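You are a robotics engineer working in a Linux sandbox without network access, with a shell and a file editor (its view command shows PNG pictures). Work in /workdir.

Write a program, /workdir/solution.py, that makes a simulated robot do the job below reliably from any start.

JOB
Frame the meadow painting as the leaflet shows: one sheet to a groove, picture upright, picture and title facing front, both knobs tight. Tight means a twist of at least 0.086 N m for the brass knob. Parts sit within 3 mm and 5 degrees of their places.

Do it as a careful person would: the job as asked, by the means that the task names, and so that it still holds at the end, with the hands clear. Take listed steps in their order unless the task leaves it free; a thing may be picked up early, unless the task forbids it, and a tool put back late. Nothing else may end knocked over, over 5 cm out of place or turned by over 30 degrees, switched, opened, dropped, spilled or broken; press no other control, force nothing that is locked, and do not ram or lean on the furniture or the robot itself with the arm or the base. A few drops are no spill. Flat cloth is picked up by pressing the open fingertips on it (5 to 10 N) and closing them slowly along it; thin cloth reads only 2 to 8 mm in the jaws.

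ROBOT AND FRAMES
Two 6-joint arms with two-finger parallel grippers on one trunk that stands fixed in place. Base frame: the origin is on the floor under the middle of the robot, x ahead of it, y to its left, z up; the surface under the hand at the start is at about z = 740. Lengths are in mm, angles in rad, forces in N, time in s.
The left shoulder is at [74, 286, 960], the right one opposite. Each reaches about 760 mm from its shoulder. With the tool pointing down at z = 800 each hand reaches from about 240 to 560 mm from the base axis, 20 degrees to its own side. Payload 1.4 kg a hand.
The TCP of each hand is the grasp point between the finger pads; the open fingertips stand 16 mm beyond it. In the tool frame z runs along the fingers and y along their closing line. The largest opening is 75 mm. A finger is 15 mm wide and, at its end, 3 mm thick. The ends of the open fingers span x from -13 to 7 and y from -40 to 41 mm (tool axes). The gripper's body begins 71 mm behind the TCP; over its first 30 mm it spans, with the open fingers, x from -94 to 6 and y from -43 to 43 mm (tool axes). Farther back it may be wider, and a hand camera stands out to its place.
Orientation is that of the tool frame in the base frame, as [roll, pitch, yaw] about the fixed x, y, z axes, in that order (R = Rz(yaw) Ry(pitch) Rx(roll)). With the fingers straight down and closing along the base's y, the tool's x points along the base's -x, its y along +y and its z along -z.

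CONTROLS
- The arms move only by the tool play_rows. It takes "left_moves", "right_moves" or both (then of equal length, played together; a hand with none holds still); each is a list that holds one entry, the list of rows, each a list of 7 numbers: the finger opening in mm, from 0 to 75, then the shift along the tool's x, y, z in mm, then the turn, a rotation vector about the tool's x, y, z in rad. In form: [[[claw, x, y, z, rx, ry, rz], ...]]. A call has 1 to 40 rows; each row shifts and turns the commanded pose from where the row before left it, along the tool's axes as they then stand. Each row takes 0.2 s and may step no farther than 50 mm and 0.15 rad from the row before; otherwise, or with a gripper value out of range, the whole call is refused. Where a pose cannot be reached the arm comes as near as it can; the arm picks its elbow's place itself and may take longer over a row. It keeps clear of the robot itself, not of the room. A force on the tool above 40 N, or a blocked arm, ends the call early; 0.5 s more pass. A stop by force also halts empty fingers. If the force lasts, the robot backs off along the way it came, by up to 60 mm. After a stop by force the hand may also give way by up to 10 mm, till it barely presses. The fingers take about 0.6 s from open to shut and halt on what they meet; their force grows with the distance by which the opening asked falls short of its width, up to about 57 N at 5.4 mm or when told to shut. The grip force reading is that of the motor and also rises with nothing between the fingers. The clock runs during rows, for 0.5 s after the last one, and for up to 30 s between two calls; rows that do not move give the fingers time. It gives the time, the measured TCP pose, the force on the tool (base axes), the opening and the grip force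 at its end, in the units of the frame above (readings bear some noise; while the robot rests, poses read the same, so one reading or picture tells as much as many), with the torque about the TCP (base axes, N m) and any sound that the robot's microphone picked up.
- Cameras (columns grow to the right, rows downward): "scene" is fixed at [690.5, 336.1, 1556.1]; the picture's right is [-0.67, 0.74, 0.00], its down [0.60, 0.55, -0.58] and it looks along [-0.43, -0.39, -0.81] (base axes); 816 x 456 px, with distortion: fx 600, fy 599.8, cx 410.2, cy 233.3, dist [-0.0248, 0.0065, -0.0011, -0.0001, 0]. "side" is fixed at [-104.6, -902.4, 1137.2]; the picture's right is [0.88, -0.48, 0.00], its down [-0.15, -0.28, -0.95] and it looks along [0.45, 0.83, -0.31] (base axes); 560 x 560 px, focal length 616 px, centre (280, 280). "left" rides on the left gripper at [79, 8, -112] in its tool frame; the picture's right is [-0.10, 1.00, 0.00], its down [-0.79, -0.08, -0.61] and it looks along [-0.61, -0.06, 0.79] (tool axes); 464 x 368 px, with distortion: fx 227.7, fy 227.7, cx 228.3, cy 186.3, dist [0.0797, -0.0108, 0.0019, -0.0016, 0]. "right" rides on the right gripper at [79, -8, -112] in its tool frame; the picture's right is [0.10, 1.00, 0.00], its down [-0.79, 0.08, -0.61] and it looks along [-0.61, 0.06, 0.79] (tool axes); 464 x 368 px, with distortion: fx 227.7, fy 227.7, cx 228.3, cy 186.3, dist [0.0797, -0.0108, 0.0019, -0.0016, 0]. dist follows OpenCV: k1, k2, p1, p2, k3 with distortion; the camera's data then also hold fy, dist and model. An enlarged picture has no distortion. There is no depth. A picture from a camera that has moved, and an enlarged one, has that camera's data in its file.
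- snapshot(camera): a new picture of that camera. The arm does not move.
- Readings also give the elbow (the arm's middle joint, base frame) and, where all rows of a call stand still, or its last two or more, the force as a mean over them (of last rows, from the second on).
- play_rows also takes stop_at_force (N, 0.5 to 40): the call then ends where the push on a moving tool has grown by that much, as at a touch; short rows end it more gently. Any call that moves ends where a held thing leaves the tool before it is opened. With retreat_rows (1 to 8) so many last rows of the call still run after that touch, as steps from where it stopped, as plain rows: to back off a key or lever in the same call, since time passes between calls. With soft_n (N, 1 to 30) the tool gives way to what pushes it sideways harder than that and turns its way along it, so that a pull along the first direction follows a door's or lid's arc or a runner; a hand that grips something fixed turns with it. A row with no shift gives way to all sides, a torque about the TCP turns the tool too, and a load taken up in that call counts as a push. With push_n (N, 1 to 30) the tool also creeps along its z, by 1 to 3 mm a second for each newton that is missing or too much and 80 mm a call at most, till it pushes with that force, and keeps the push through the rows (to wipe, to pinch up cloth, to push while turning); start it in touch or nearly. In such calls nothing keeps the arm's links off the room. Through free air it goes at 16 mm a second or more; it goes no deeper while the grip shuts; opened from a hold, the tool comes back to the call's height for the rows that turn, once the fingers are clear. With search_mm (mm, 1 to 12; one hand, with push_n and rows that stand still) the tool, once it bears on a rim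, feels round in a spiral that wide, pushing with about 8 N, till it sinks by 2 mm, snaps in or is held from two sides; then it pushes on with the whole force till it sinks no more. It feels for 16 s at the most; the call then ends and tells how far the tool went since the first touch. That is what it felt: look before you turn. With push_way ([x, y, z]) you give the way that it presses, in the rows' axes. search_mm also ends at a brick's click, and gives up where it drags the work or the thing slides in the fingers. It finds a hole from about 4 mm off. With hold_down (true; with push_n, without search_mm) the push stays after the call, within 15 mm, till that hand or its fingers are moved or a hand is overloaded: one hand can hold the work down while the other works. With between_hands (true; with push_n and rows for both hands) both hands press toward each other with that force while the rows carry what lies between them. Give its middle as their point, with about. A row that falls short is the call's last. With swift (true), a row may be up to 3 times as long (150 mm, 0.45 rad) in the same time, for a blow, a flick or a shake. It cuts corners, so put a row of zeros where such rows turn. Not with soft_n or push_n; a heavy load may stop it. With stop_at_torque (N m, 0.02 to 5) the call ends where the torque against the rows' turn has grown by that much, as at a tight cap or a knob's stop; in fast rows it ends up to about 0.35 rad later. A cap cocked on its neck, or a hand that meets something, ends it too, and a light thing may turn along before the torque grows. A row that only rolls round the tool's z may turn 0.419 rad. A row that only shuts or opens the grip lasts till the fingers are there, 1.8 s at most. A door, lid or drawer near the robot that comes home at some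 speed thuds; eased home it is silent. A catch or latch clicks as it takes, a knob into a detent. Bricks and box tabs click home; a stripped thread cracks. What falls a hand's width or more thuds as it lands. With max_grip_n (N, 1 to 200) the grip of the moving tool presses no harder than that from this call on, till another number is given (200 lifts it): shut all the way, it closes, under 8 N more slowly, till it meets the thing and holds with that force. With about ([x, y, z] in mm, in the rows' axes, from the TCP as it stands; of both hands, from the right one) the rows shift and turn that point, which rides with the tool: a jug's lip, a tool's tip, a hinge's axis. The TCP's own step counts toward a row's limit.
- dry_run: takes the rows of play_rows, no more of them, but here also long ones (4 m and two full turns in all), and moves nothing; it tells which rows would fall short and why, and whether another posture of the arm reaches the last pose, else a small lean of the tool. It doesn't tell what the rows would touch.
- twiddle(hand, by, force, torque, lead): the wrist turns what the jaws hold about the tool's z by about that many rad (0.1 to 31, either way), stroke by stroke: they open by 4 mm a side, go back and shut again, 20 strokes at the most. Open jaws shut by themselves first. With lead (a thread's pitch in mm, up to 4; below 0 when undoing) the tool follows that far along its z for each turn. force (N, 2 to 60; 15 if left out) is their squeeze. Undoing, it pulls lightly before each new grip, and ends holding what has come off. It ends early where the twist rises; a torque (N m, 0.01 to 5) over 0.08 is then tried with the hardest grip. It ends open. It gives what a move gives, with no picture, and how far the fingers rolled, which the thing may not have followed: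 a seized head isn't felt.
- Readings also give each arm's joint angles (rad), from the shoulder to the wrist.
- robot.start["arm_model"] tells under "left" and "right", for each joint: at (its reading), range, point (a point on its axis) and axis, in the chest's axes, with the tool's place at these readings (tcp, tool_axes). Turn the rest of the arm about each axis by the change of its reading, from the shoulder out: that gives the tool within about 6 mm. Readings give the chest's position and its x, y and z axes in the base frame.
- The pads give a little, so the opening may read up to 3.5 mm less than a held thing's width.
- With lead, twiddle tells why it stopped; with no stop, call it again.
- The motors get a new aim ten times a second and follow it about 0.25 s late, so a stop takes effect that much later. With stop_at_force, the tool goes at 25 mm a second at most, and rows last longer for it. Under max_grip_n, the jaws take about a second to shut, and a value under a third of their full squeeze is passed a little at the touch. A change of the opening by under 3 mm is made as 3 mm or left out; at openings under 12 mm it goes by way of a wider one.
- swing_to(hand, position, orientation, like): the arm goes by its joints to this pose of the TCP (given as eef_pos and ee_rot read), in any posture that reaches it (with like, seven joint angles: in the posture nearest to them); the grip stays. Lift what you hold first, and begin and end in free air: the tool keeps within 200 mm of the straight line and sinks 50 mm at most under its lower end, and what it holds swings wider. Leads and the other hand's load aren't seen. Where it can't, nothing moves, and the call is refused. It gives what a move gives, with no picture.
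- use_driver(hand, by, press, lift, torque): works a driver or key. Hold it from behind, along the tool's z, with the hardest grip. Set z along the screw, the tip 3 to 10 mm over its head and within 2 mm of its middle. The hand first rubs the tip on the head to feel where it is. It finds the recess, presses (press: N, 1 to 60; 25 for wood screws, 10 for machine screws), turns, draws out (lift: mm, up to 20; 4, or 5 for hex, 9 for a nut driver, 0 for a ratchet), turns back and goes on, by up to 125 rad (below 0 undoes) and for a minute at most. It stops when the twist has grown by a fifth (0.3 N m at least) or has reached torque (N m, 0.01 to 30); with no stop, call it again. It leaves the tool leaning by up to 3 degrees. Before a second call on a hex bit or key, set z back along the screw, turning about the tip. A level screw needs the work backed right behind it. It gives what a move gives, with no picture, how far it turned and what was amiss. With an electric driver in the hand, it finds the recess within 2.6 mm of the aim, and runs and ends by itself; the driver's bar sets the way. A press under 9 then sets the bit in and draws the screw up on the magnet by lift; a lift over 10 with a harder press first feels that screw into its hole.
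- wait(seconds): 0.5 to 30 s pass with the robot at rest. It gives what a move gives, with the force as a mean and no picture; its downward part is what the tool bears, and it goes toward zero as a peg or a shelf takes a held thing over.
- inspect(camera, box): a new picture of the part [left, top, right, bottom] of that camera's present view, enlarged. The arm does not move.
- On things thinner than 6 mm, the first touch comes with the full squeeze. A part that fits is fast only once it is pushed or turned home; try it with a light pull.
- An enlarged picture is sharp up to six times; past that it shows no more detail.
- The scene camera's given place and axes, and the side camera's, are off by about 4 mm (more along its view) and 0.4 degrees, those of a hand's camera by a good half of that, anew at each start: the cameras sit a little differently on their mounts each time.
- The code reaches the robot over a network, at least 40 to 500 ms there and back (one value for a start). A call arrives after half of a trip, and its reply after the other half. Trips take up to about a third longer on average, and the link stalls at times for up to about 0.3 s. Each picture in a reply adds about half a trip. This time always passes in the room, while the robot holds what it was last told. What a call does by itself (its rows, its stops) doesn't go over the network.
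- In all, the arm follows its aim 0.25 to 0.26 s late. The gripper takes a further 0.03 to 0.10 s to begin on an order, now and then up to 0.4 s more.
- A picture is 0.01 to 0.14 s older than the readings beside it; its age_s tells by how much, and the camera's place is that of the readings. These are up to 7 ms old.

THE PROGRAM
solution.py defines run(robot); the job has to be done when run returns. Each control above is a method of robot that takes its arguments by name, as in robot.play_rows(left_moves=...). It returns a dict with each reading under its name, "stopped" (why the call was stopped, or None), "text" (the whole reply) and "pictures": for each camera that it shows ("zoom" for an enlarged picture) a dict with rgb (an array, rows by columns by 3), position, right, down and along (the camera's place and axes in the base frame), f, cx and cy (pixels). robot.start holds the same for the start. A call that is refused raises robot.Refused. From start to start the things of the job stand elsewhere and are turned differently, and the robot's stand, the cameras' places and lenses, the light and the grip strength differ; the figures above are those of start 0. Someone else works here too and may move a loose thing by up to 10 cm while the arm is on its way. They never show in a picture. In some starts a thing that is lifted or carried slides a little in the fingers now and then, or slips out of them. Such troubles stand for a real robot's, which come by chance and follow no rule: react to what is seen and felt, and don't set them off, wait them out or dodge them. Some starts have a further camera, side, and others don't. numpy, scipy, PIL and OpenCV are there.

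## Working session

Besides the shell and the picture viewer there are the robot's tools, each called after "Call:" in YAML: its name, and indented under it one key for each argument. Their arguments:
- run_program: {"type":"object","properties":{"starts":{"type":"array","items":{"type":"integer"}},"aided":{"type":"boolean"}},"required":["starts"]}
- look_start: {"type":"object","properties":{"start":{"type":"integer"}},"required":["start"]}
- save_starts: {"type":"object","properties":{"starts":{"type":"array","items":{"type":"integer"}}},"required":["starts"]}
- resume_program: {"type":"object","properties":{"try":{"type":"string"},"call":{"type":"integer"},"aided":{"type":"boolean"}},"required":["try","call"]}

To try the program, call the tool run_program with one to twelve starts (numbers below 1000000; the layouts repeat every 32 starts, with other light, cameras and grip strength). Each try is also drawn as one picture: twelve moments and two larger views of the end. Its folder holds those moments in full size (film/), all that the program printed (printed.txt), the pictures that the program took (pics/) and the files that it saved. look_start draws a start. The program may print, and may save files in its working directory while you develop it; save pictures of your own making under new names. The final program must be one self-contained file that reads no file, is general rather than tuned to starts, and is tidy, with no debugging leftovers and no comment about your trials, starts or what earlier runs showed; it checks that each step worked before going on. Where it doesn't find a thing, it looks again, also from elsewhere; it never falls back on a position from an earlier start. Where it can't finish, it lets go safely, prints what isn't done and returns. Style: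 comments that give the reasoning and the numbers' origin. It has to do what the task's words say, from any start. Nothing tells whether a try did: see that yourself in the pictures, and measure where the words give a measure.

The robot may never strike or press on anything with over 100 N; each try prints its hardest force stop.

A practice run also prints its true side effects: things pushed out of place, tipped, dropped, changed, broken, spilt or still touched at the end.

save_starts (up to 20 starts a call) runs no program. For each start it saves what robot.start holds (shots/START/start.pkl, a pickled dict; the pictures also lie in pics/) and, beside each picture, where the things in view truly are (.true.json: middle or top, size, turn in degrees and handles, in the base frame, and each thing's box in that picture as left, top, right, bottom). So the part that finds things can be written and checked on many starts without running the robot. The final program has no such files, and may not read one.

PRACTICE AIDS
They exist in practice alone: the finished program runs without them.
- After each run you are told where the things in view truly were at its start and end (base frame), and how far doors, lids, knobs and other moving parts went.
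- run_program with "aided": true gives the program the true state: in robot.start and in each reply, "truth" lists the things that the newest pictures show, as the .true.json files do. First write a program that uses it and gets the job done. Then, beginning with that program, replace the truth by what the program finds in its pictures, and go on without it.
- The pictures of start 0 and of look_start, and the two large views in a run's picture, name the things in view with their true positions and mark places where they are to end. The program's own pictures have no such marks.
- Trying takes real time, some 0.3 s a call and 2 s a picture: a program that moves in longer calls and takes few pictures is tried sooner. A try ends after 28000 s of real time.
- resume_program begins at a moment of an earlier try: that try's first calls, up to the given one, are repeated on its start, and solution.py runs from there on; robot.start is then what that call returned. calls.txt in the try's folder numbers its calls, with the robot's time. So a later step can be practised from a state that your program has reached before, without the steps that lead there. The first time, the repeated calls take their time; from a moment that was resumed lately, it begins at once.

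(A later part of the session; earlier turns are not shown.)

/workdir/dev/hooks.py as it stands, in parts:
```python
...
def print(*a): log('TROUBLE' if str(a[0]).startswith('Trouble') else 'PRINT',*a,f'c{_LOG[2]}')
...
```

```bash
cd /workdir && cat dev/hooks.py dev/dv.py dev/off.py dev/logic.py dev/smoke.py dev/sum.sh dev/tr.sh dev/tq.sh dev/ml.py dev/env
```

```text
# dev logging by wrapping methods
import builtins
_LOG=[None,0,0]
def log(*a):
    if _LOG[0] is None: _LOG[0]=open('trace.txt','w')
    builtins.print(*[f'{x:.2f}' if isinstance(x,float) else x for x in a],file=_LOG[0],flush=True)
def sh(n): return {'first upright':'u1','second upright':'u2','first knob':'k1','second knob':'k2','left':'L','right':'R'}.get(n,n.split()[0])
def save_fit(fit,tag):
    ims=[overlay(v,fit.poses(),1.5,tag) for v in fit.views];h=max(i.shape[0] for i in ims)
    im=np.hstack([np.pad(i,((0,h-i.shape[0]),(0,0),(0,0))) for i in ims]);_LOG[1]+=1
    cv2.imwrite(f'L{_LOG[1]:03d}.jpg',im[...,::-1],[1,88])
    log(f'  L{_LOG[1]:03d}',tag,*[f"{sh(n)}:{fit.count[n]}/{fit.support[n]:.2f}" for n in fit.count if fit.count[n] or n not in POSTS],*[f"{sh(n)}{six(inv(fit.prior[n])@fit[n]).round(1).tolist()}".replace(', ',' ').replace('-0.0','0').replace('0.0','0') for n in fit.free if n in fit.count and fit.count[n] or n in HANDS])
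def hook(cls,name,before=None,after=None):
    if not hasattr(cls,name): return
    old=getattr(cls,name)
    def new(self,*a,**k):
        if before: before(self,*a,**k)
        try: r=old(self,*a,**k)
        except Trouble as e:
            if before: log('  !!',name,e)
            raise
        if after: after(self,r,*a,**k)
        return r
    setattr(cls,name,new)
def brief(x): return x.hand if isinstance(x,Arm) else x if isinstance(x,(str,int,float)) else ('tool'+str(six(x.tools[0]).round().astype(int).tolist()).replace(', ',' ') if isinstance(x,Grasps) and len(x.tools)==1 else '')
_TR={}
def _truth(t):
    old=_TR.setdefault(t['name'],[]);c=np.array(t['centre'])
    if old and min(np.linalg.norm(c-o) for o in old)>3 and t['name'] in('frame foot','sheet rack','frame parts board','frame leaflet'): log('  MOVED',t['name'],c,t['yaw'],t['tilt'],f'c{_LOG[2]}')
    if not old or min(np.linalg.norm(c-o) for o in old)>3: old.append(c)
    _TR.setdefault('last',{})[t['name']]=t
class Counter:
    def __init__(s,r): s._r=r;s.start=r.start;s.Refused=r.Refused
    def __getattr__(s,n):
        f=getattr(s._r,n)
        def g(*a,**k):
            _LOG[2]+=1;r=f(*a,**k)
            if r.get('stopped'): log('  STOP',r['stopped'])
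            for key in r:
                if 'sound' in key or 'hear' in key: log('  SOUND',r[key])
            if any(w in r.get('text','') for w in('thud','click','crack')): log('  SOUND',r['text'][-120:].replace('\n',' '))
            for t in r.get('truth') or []: _truth(t)
            return r
        return g
hook(Worker,'look',after=lambda s,r,arms,doubts,*a,**k:save_fit(r,'+'.join(x.hand[0] for x in arms)))
hook(Worker,'settle',after=lambda s,r,arm,pose,tol,point=(0,0,0),run_up=(),rounds=0:log('  settle',tol,(carry(pose,point)-carry(arm.pose(),point)).round(1),'trim',arm.trim.round(1),f'c{_LOG[2]}'))
def _sight(s,r,arm,bases,doubt):
    log('  sight',arm.hand,*[f"{x[2]}{six(inv(arm.pose()@arm.camera())@s.pose(x[2])@x[3]).round(1).tolist()}".replace(', ',' ') for x in r])
hook(Worker,'sight',after=_sight)
def _flaws(s,r,*a):
    for a in s.arms.values(): log('flaws',a.hand,(a.flaws[0]/DEG).round(1),a.flaws[3,:3].round(1),(a.flaws[3,3:]/DEG).round(1),a.flaws[4,:3].round(1))
    log('bases',*[six(s.pose(n))[[0,1,5]].round(1) for n in('foot','board','rack')])
hook(Worker,'survey',after=_flaws)
for _n in ('take','hand_over','set_down','fit_part','line_up','insert','thread','let_go','park','screw','draw_foot','locate','recover','retreat','fetch_early','press','tighten'):
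    hook(Fitter,_n,before=(lambda n:lambda s,*a,**k:log(n,*[brief(x) for x in (*a,*k.values())],f'c{_LOG[2]}'))(_n))
hook(Bench,'path',after=lambda s,r,arm,goal:r is None and log('  nopath',arm.hand,s.clearance(arm,np.array([arm.joints,goal]),s.tool_balls(arm),company=s.company(s.other(arm)))))
def _meas(s,r,arm,name):
    log('    at',name,six(inv(s.site(name)@SEATS[name])@s.pose(name)@(FLIP if name.endswith('rail') and abs(heading(inv(s.site(name))@s.pose(name)))>90 else np.eye(4))).round(1))
_JD=[]
def _play(s,r,arm,*a,**k):
    _JD.append((arm.hand,arm.inverse(arm.aim)[0],arm.joints,s.reply[arm.hand+'_contact_force'],s.reply[arm.hand+'_ft_torque']))
    if len(_JD)%20==0: pickle.dump(_JD,open('jd.pkl','wb'))
hook(Worker,'play',after=_play)
def _state(W):
    d={k:v for k,v in W.__dict__.items() if k not in('robot','reply')};d['arms']={h:a.__dict__ for h,a in W.arms.items()}
    d['grasp']={k:(g.tools,g.widths,g.costs,g.fits) for k,g in W.grasp.items()};return d
def _look(s,fit,arms,doubts,focus=None,beside=()):
    pics=[dict(jpg=cv2.imencode('.png',v.picture.rgb)[1],f=v.picture.f,middle=v.picture.middle,pose=v.picture.pose) for v in fit.views]
    pickle.dump((_state(s),[a.hand for a in arms],doubts,focus,list(beside),pics),open(f'L{_LOG[1]:03d}.pkl','wb'))
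hook(Worker,'look',after=_look)
hook(Fitter,'measure',after=_meas)
hook(Fitter,'lag',after=lambda s,r,arm,*a:log('  lag',float(r),(arm.pose()[:3,3]-arm.pose(arm.goal)[:3,3]).round(1),s.reply[arm.hand+'_contact_force']))
hook(Fitter,'close_on',after=lambda s,r,arm,name,g:log('  width',s.reply[arm.hand+'_gripper_width'],'of',g.widths[0],s.reply[arm.hand+'_grip_force'],six(s.poses[name]@g.tools[0]).round(1)))
def load_state(robot,blob):
    import base64,zlib
    d,n=pickle.loads(zlib.decompress(base64.b64decode(blob)));_LOG[2]=n
    W=Fitter.__new__(Fitter);W.robot,W.reply=robot,robot.start;W.arms={}
    for h,a in d.pop('arms').items():
        W.arms[h]=Arm.__new__(Arm);W.arms[h].__dict__.update({'lens':(227.7,np.array([228.3,186.3]),np.array([464,368])),**a})
    d['grasp']={k:Grasps(*v) for k,v in d['grasp'].items()};W.__dict__.update(d);return W
def save_state(W,tag):
    d={k:v for k,v in W.__dict__.items() if k not in('robot','reply')};d['arms']={h:a.__dict__ for h,a in W.arms.items()}
    d['grasp']={k:(g.tools,g.widths,g.costs,g.fits) for k,g in W.grasp.items()}
    pickle.dump((d,_LOG[2]),open(f'state_{_LOG[2]}.pkl','wb'));log('STATE',tag,'call',_LOG[2])
hook(Fitter,'knob_gap',after=lambda s,r,*a:log('    gap',float(r)))
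hook(Fitter,'above',after=lambda s,r,*a:log('  above',float(r)))
def _tq(s,r,arm,*a,**k):
    if arm.claw==0 and not s.things(arm.hand) and abs(arm.opening-17)<4: log('    tq',s.reply[arm.hand+'_grip_force'],s.reply[arm.hand+'_ft_torque'][2])
hook(Worker,'glide',after=_tq)

hook(Fitter,'bring',before=lambda s,name:save_state(s,name))
def _err(s,name):
    t=_TR.get('last',{}).get({'foot':'frame foot','board':'frame parts board','rack':'sheet rack','leaflet':'frame leaflet'}.get(name,name))
    P=s.pose(name);c=carry(P,[(SHAPES[name].corners.min(0)+SHAPES[name].corners.max(0))/2])[0]
    return f"{c.round()} h{heading(P):.0f} lean{lean(P):.0f} truth {t and (t['centre'],t['yaw']+90,t['tilt'])}"
hook(Seeker,'confirm',after=lambda s,r,name,pose:log('  confirm',name,r,six(pose.astype(float)).round(),'->',_err(s,name),s.holder[name],f'c{_LOG[2]}'))
hook(Seeker,'suspects',after=lambda s,r,name,middle,ov:r and log('  suspects',middle[:2].round(),*[f"{l:.2f}@{p[0,3]:.0f},{p[1,3]:.0f}" for l,p in r[:3]]))
hook(Worker,'survey',before=lambda s:[log('scan',n,_err(s,n)) for n in LARGE])
_solve=Fit.solve
def _solve2(self):
    f=_solve(self)
    if sys._getframe(1).f_code.co_name=='confirm':
        n=next(iter(f.free));_CF.append(f);log('    rival',f"{f.count[n]}/{f.support[n]:.2f} s{f.score():.1f}",six(f[n]).round())
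    return f
Fit.solve=_solve2;_CF=[]
def _cf(s,r,name,pose):
    if _CF: f=max([f for f in _CF if f.views[0].picture is _CF[-1].views[0].picture],key=Fit.score);save_fit(f,'confirm');_CF.clear()
hook(Seeker,'confirm',after=_cf)
def print(*a): log('TROUBLE' if str(a[0]).startswith('Trouble') else 'PRINT',*a,f'c{_LOG[2]}')
_run=run
def run(robot):
    import traceback,builtins
    R=Counter(robot);log('env',os.environ.get('OPENBLAS_NUM_THREADS'),os.environ.get('OMP_NUM_THREADS'),cv2.getNumThreads())
    for t in robot.start.get('truth') or []: _truth(t)
    try:
        if 'STATE' in globals(): dev_resume(load_state(R,STATE))
        else: dev_main(R)
    except Exception as e: log('FAILED',*traceback.format_exc().split('\n')[-9:]);builtins.print('crash',repr(e)[:150])
    log('END',f'c{_LOG[2]}',f'cpu{time.process_time():.0f}')
def dev_main(R): _run(R)
def dev_resume(W):
    for name in SEATS:
        if W.holder[name]!='foot' or name in KNOBS and W.poses[name][2,3]>TOP_Z+1: W.persist(name,functools.partial(W.bring,name))
    for a in W.arms.values(): W.park(a)
# dev helpers (exec after the src files)
import pickle,time,json,sys,os
from PIL import Image,ImageDraw
np.set_printoptions(precision=2, suppress=True, linewidth=200)
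def overlay(view,poses,scale=1,text='',col=None):
    view.trace(poses,5);px=view.project(poses)
    im=cv2.resize(view.picture.rgb,None,fx=scale,fy=scale,interpolation=cv2.INTER_CUBIC)
    off,w=view.match(px,1.2)
    for p,o,k in zip(px,off,w):
        c=(0,200,0) if abs(o)<1 and k>0.3 else (255,0,0)
        cv2.circle(im,(int(round((p[0]+.5)*scale*4-2)),int(round((p[1]+.5)*scale*4-2))),3,col or c,-1,cv2.LINE_AA,2)
    cv2.putText(im,text,(3,14),0,0.45,(0,0,255),1,cv2.LINE_AA)
    return im
def mont(ims,out='m0.png',cols=3,w=None):
    ims=[Image.fromarray(i) if not isinstance(i,Image.Image) else i for i in ims]
    if w: ims=[i.resize((w,int(i.height*w/i.width)),Image.LANCZOS) for i in ims]
    cw=max(i.width for i in ims);ch=max(i.height for i in ims);rows=(len(ims)+cols-1)//cols
    W=Image.new('RGB',(cw*cols,ch*rows))
    for k,i in enumerate(ims): W.paste(i,((k%cols)*cw,(k//cols)*ch))
    W.save(out)
def rpose(r,h): return frame(Rotation.from_euler('xyz',r[h+'_ee_rot']).as_matrix(), r[h+'_eef_pos'])
def six(T): s=untwist(T); return np.r_[s[:3],s[3:]/DEG]
def tpose(t,dz=0): return level(t['centre'][0],t['centre'][1],t['centre'][2]+dz,t['yaw']+90)
def fit_dims(make,dims,fits,rounds=4,sig=None):
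    """make(dims)->{name:shape}; fits: list of Fit. Joint GN on dims with per-fit poses marginalised."""
    keys=[k for k in dims if sig is None or k in sig];d0=dict(dims)
    for it in range(rounds):
        reach=[3,2,1.5,1.2,1.2,1.2,1.2,1.2][min(it,7)]
        H=np.diag([1/(sig[k] if sig else 1.)**2 for k in keys]);g=H@np.array([d0[k]-dims[k] for k in keys])
        shp=make(dims);alt=[make({**dims,k:dims[k]+0.01}) for k in keys]
        for F in fits:
            for v in F.views: v.bodies={n:(shp.get(n.rstrip('0123456789'),s),c) for n,(s,c) in v.bodies.items()}
            F.refine((reach,));found=F.linearise(4);poses=F.poses();A=[];B=[];O=[];W=[]
            for v,(px,rate) in zip(F.views,found):
                if not len(px): continue
                o,w=v.match(px,reach);D=np.zeros((len(px),len(keys)));base=dict(v.points)
                for n,(s,c) in v.bodies.items():
                    b=n.rstrip('0123456789')
                    if b not in shp or not len(base[n]): continue
                    eye=(inv(place(poses,c))@place(poses,v.camera))[:3,3];E=s.outline(eye);P=base[n];d=E[:,1]-E[:,0]
                    t=np.clip(np.einsum('nek,ek->ne',P[:,None]-E[:,0],d)/np.maximum((d*d).sum(1),1e-9),0,1)
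                    e=np.linalg.norm(P[:,None]-E[:,0]-t[...,None]*d,axis=2).argmin(1);t=t[np.arange(len(P)),e][:,None]
                    for j,a in enumerate(alt):
                        E2=a[b].outline(eye);v.points[n]=E2[e,0]*(1-t)+E2[e,1]*t
                        D[:,j]+=((v.project(poses)-px)*v.normals).sum(1)/0.01
                    v.points[n]=base[n]
                A.append(np.einsum('nk,nkd->nd',v.normals,rate));B.append(D);O.append(o);W.append(w/(1+(o/(0.6*reach))**2)**2)
            if not A: continue
            A,B,O,W=map(np.concatenate,(A,B,O,W))
            Haa=np.eye(A.shape[1])+A.T@(A*W[:,None]);Hab=A.T@(B*W[:,None]);ga=A.T@(W*O)-F.z
            H+=B.T@(B*W[:,None])-Hab.T@np.linalg.solve(Haa,Hab);g+=B.T@(W*O)-Hab.T@np.linalg.solve(Haa,ga)
        st=np.linalg.solve(H,g);sd=np.sqrt(np.diag(np.linalg.inv(H)))
        dims={**dims,**{k:dims[k]+s for k,s in zip(keys,st)}}
    print(' '.join(f'{k}={dims[k]:.2f}({s:.2f})' for k,s in zip(keys,sd)))
    return dims
def true_world(tr):
    t={}
    for x in tr: t.setdefault(x['name'],[]).append(x)
    P=dict(foot=tpose(t['frame foot'][0],11),board=tpose(t['frame parts board'][0],11),rack=tpose(t['sheet rack'][0],-6))
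    for n,(b,T) in STORED.items(): P[n]=P[b]@T
    return P
def all_truth(n):
    t={}
    for f in glob.glob(f'shots/{n}/pics/*.true.json'):
        for x in json.load(open(f))['things']: t[(x['name'],tuple(x['centre']))]=x
    return list(t.values())
def truth_bench(B,tr):
    t={x['name']:x for x in tr};P=true_world(tr);flat=spread((3,3,0),(0,0,1))
    for n in('foot','board','rack'): B.put(n,P[n])
    for n,(b,T) in STORED.items(): B.put(n,T,b)
    if 'frame leaflet' in t: L=tpose(t['frame leaflet']);L[2,3]=740;B.put('leaflet',L@shift(-96.5))
    else: B.put('leaflet',level(P['foot'][0,3]+110,P['foot'][1,3],740))
    for n in('bottom rail','title block'):
        if n in t: B.put(n,tpose(t[n])@turn(Y,t[n]['tilt'])@shift(z=-5 if n[0]=='b' else -4))
    return B
import glob
# offline harness: exec(open('dev/off.py').read())
import glob,os
os.environ['OPENBLAS_NUM_THREADS']=os.environ['OMP_NUM_THREADS']='1'
for _f in sorted(glob.glob('/workdir/dev/src/[a-z]_*.py'))+['/workdir/dev/dv.py']: exec(compile(open(_f).read(),_f,'exec'))
class Fake:
    class Refused(Exception): pass
    def __init__(s,n):
        s.start=pickle.load(open(f'/workdir/shots/{n}/start.pkl','rb'));s.W=None;s.calls=0;s.rows=0
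    def play_rows(s,left_moves=None,right_moves=None,**k):
        r={'stopped':None};s.calls+=1
        for h,m in(('left',left_moves),('right',right_moves)):
            a=s.W.arms[h];T=a.aim;w=a.claw
            for row in (m[0] if m else []):
                assert np.linalg.norm(row[1:4])<=50 and np.linalg.norm(row[4:])<=0.15,row
                s.rows+=1
            r.update({h+'_eef_pos':T[:3,3],h+'_ee_rot':Rotation.from_matrix(T[:3,:3]).as_euler('xyz'),h+'_gripper_width':w,h+'_contact_force':[0,0,0],h+'_ft_torque':[0,0,0],h+'_grip_force':0})
        return r
def rundir(r,s): return sorted(glob.glob(f'/workdir/runs/*{r}_start{s}'))[-1]
def restore(n,d,cls=None):
    R=Fake(n%32 if os.path.exists(f'/workdir/shots/{n%32}') else 0);W=(cls or Fitter)(R);R.W=W;d=dict(d)
    for h,a in d.pop('arms').items(): W.arms[h].__dict__.update(a)
    d['grasp']={k:Grasps(*v) for k,v in d['grasp'].items()};W.__dict__.update(d);return W
def load_look(r,s,k):
    d,hands,doubts,focus,beside,pics=pickle.load(open(f'{rundir(r,s)}/L{k:03d}.pkl','rb'));W=restore(s,d);P=[]
    for p in pics:
        T=p['pose'];P.append(Picture(dict(rgb=cv2.imdecode(p['jpg'],1),f=p['f'],cx=p['middle'][0]+.5,cy=p['middle'][1]+.5,position=T[:3,3],right=T[:3,0],down=T[:3,1],along=T[:3,2])))
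    W.pics=dict(zip(hands,P));W.picture=lambda arm,focus=None:W.pics[arm.hand]
    return W,[W.arms[h] for h in hands],doubts,focus,beside
def sh(n): return {'first upright':'u1','second upright':'u2','first knob':'k1','second knob':'k2','left':'L','right':'R'}.get(n,n.split()[0])
def show(fit):
    return ' '.join([f"{sh(n)}:{fit.count[n]}/{fit.support[n]:.2f}" for n in fit.count if fit.count[n]]+[f"{sh(n)}{six(inv(fit.prior[n])@fit[n]).round(1).tolist()}".replace(', ',' ').replace('-0.0','0').replace('0.0','0') for n in fit.free if fit.count.get(n,1)])
LEAF={2:(153,10,-12),3:(115,-27,-19),5:(140,52,3),9:(151,4,10),16:(147,14,3)}
def planned(n):
    R=Fake(n);T=all_truth(n);W=truth_bench(Fitter(R),T);R.W=W;W.lost.clear()
    if n in LEAF: x,y,a=LEAF[n];W.put('leaflet',W.pose('foot')@level(x,y,TABLE_Z-FOOT_Z,a))
    for a in W.arms.values(): a.joints=a.goal=a.inverse(PARKED[a.hand])[0];a.aim=PARKED[a.hand]
    g=W.foot_goal()
    if not unhandy(W.pose('foot'))<max(unhandy(g)+.5,1): W.put('foot',g)
    return W
# whole job on a perfect kinematic robot without vision: python dev/logic.py N...
exec(open('dev/off.py').read())
import traceback
class Stub:
    free={};support={}
    def misses(s,n): return False
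class Dry(Fitter):
    def explore(s): pass
    def look(s,*a,**k): return Stub()
    def locate(s,n): s.lost.discard(n)
    def close_on(s,arm,name,g): s.robot.width[arm.hand]=g.widths[0]-.8;super().close_on(arm,name,g)
    def knob_gap(s,arm,name): s.poses[name][2,3]=max(TOP_Z,s.poses[name][2,3]-1.5);return s.poses[name][2,3]-TOP_Z
    def above(s,name): return max(super().above(name),0)
for _n in('take','hand_over','set_down','fit_part','screw','recover'):
    def f(s,*a,_n=_n):
        s.robot.steps.append(_n[:4]+''.join(':'+(x.hand[0] if isinstance(x,Arm) else sh(x)) for x in a if isinstance(x,(Arm,str))));return getattr(Fitter,_n)(s,*a)
    setattr(Dry,_n,f)
class Fake2(Fake):
    def play_rows(s,**k):
        r=super().play_rows(**k)
        for h,a in s.W.arms.items():
            if a.claw==0: r[h+'_gripper_width']=s.width[h];r[h+'_ft_torque']=[0,0,.2]
        return r
for n in map(int,sys.argv[1:]):
    R=Fake2(n);R.steps=[];R.width=dict(left=18,right=18);W=truth_bench(Dry(R),all_truth(n));R.W=W;W.lost.clear();t=time.time()
    if n in LEAF: x,y,a=LEAF[n];W.put('leaflet',W.pose('foot')@level(x,y,TABLE_Z-FOOT_Z,a))
    try:
        for a in W.arms.values(): W.park(a)
        W.work();res='OK'
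    except Exception as e: res='FAIL '+(str(e) if isinstance(e,Trouble) else traceback.format_exc()[-700:])
    print(n,res,f'{time.time()-t:.0f}s calls {R.calls} rows {R.rows}',' '.join(x for x in R.steps if x[:4] not in('take','fit_','scre')),flush=True)
# offline smoke test of the built solution.py (with hooks): fake robot with start pictures
import os,pickle,sys
os.makedirs('/tmp/smoke',exist_ok=True);src=open('/workdir/solution.py').read();os.chdir('/tmp/smoke')
G={'__name__':'sol'};exec(compile(src,'solution.py','exec'),G);np=G['np'];Rot=G['Rotation']
class Fake:
    class Refused(Exception): pass
    def __init__(s,n):
        s.start=pickle.load(open(f'/workdir/shots/{n}/start.pkl','rb'));s.T={h:G['rpose'](s.start,h) for h in('left','right')};s.w=dict(left=75,right=75);s.n=0
    def rep(s):
        r={'stopped':None,'text':''};s.n+=1
        if s.n>int(sys.argv[2]): raise KeyError('enough')
        for h,T in s.T.items(): r.update({h+'_eef_pos':T[:3,3],h+'_ee_rot':Rot.from_matrix(T[:3,:3]).as_euler('xyz'),h+'_gripper_width':s.w[h],h+'_contact_force':[0,0,0],h+'_ft_torque':[0,0,0],h+'_grip_force':0})
        return r
    def play_rows(s,left_moves=None,right_moves=None,**k):
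        for h,m in(('left',left_moves),('right',right_moves)):
            for row in (m[0] if m else []): s.T[h]=s.T[h]@G['twist'](np.array(row[1:]));s.w[h]=row[0]
        return s.rep()
    def snapshot(s,camera): return {**s.rep(),'pictures':s.start['pictures']}
    def inspect(s,camera,box): return {**s.rep(),'pictures':{'zoom':s.start['pictures'][camera]}}
if len(sys.argv)>3: exec(sys.argv[3],G)
G['run'](Fake(int(sys.argv[1])));print(open('trace.txt').read()[-1500:])
#!/bin/bash
for d in /workdir/runs/$1_start*; do echo -n "== ${d##*_}: "; grep -E "STATE|FAILED|MOVED|REFOUND|STOP|SOUND|TROUBLE|^hand_over|^set_down|^find|^line_up.*True" $d/trace.txt | cut -c1-${2:-120} | sed -E 's/STATE //;s/ call / /;s/^hand_over.*/HO/;s/^set_down.*/SD/;s/^line_up.*/RETRY/' | tr '\n' ';' ; echo; done
#!/bin/bash
# tr.sh RUN START from-pattern nlines [width]
f=$(ls -d /workdir/runs/*$1_start$2|tail -1)/trace.txt
awk -v p="$3" '$0~p{f=1} f' $f | grep -v "^  sight" | head -${4:-40} | cut -c1-${5:-210}
#!/bin/bash
# tq.sh RUN START pattern nlines [width]: compact trace
dev/tr.sh $1 $2 "$3" 2000 600 | grep -vE "rival|^  settle|^retreat|^park|^  suspects|!! (bring|fit_part)|^fit_part|^STATE|^recover|^thread" | sed -E 's/ (u1|u2|foot|bottom|top|k1|k2|board):[0-9]+\// \1 /g; s/ (u1|u2|L|R)\[[^]]*\]?//g; s/(meadow) painting|(window) mount|(backing) board|(clear) pane|(bottom|top) rail/\1\2\3\4\5/g; s/  +/ /g' | head -${4:-40} | cut -c1-${5:-170}
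import sys,glob
from PIL import Image
# ml.py out_width RUN:START:Lnum ...
w=int(sys.argv[1]);ims=[]
for a in sys.argv[2:]:
    r,s,n=a.split(':');d=sorted(glob.glob(f'/workdir/runs/*{r}_start{s}'))[-1]
    im=Image.open(f'{d}/L{int(n):03d}.jpg' if n.isdigit() else glob.glob(f'{d}/{n}*')[0]).convert('RGB');k=w/1392 if n.isdigit() else w/im.width
    ims.append(im.resize((int(im.width*k),int(im.height*k)),Image.LANCZOS))
rows=[[]]
for i in ims:
    if sum(x.width for x in rows[-1])+i.width>max(w,1400): rows.append([])
    rows[-1].append(i)
W=Image.new('RGB',(max(sum(x.width for x in r) for r in rows),sum(max(x.height for x in r) for r in rows)));y=0
for r in rows:
    x=0
    for i in r: W.paste(i,(x,y));x+=i.width
    y+=max(i.height for i in r)
W.save('/workdir/m0.png')
export OPENBLAS_NUM_THREADS=1 OMP_NUM_THREADS=1
```

```bash
cd /workdir && python - <<'E'
import json
d=json.load(open('shots/15/pics/000_scene.true.json'))
for t in d['things']: print({k:v for k,v in t.items() if k!='box'})
E
ls runs | tail -30; ls runs/028_start15 | grep -v '^L' | head -30
```

```text
{'name': 'frame foot', 'centre': [445.0, -140.0, 751.0], 'size': [190.0, 96.0, 22.0], 'yaw': -90.0, 'tilt': 0, 'foot_top_z': [740.0, 762.0]}
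{'name': 'frame upright', 'centre': [505.0, -336.0, 845.0], 'size': [20.0, 32.0, 201.0], 'yaw': -102.0, 'tilt': 0, 'foot_top_z': [745.0, 946.0]}
{'name': 'frame upright', 'centre': [490.0, -404.0, 845.0], 'size': [20.0, 32.0, 201.0], 'yaw': -102.0, 'tilt': 0, 'foot_top_z': [745.0, 946.0]}
{'name': 'bottom rail', 'centre': [337.0, -230.0, 759.0], 'size': [101.0, 32.0, 30.0], 'yaw': 117.0, 'tilt': 13, 'foot_top_z': [735.0, 784.0]}
{'name': 'top rail', 'centre': [359.0, -441.0, 771.0], 'size': [142.0, 32.0, 20.0], 'yaw': -102.0, 'tilt': 0, 'foot_top_z': [761.0, 781.0]}
{'name': 'title block', 'centre': [282.0, -53.0, 752.0], 'size': [68.0, 16.0, 24.0], 'yaw': 73.0, 'tilt': 0, 'foot_top_z': [740.0, 764.0]}
{'name': 'clear pane', 'centre': [378.0, 185.0, 823.0], 'size': [112.0, 2.0, 148.0], 'yaw': -78.0, 'tilt': 1, 'foot_top_z': [749.0, 897.0]}
{'name': 'window mount', 'centre': [404.0, 48.0, 823.0], 'size': [112.0, 2.0, 148.0], 'yaw': -78.0, 'tilt': 2, 'foot_top_z': [749.0, 897.0]}
{'name': 'meadow painting', 'centre': [478.0, 207.0, 823.0], 'size': [112.0, 2.0, 148.0], 'yaw': -78.0, 'tilt': 1, 'foot_top_z': [749.0, 897.0]}
{'name': 'backing board', 'centre': [508.0, 70.0, 823.0], 'size': [112.0, 2.0, 148.0], 'yaw': -78.0, 'tilt': 1, 'foot_top_z': [749.0, 897.0]}
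{'name': 'brass knob', 'centre': [387.0, -293.0, 772.0], 'size': [18.0, 18.0, 22.0], 'yaw': -102.0, 'tilt': 0, 'foot_top_z': [761.0, 782.0]}
{'name': 'brass knob', 'centre': [377.0, -337.0, 772.0], 'size': [18.0, 18.0, 22.0], 'yaw': -102.0, 'tilt': 0, 'foot_top_z': [761.0, 782.0]}
{'name': 'sheet rack', 'centre': [441.0, 127.0, 755.0], 'size': [280.0, 160.0, 31.0], 'yaw': -78.0, 'tilt': 0, 'foot_top_z': [740.0, 771.0]}
{'name': 'frame parts board', 'centre': [426.0, -409.0, 750.0], 'size': [260.0, 190.0, 21.0], 'yaw': -102.0, 'tilt': 0, 'foot_top_z': [740.0, 761.0]}
{'name': 'frame leaflet', 'centre': [690.0, -144.0, 873.0], 'size': [420.0, 193.0, 265.0], 'yaw': -85.0, 'tilt': 0, 'foot_top_z': [740.0, 1005.0]}
023_start9
024_start1
024_start11
024_start3
024_start8
024_start9
025_start12
025_start13
025_start15
025_start16
025_start2
025_start3
025_start4
025_start51
026_start12
026_start13
026_start15
026_start16
026_start2
026_start3
026_start4
026_start51
027_start1
027_start13
027_start15
027_start3
028_start1
028_start13
028_start15
028_start3
calls.txt
film
film.png
jd.pkl
pics
printed.txt
solution.py
state_1035.pkl
state_118.pkl
state_147.pkl
state_201.pkl
state_275.pkl
state_324.pkl
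state_492.pkl
state_556.pkl
state_562.pkl
state_572.pkl
state_633.pkl
state_764.pkl
state_806.pkl
state_981.pkl
trace.txt
```

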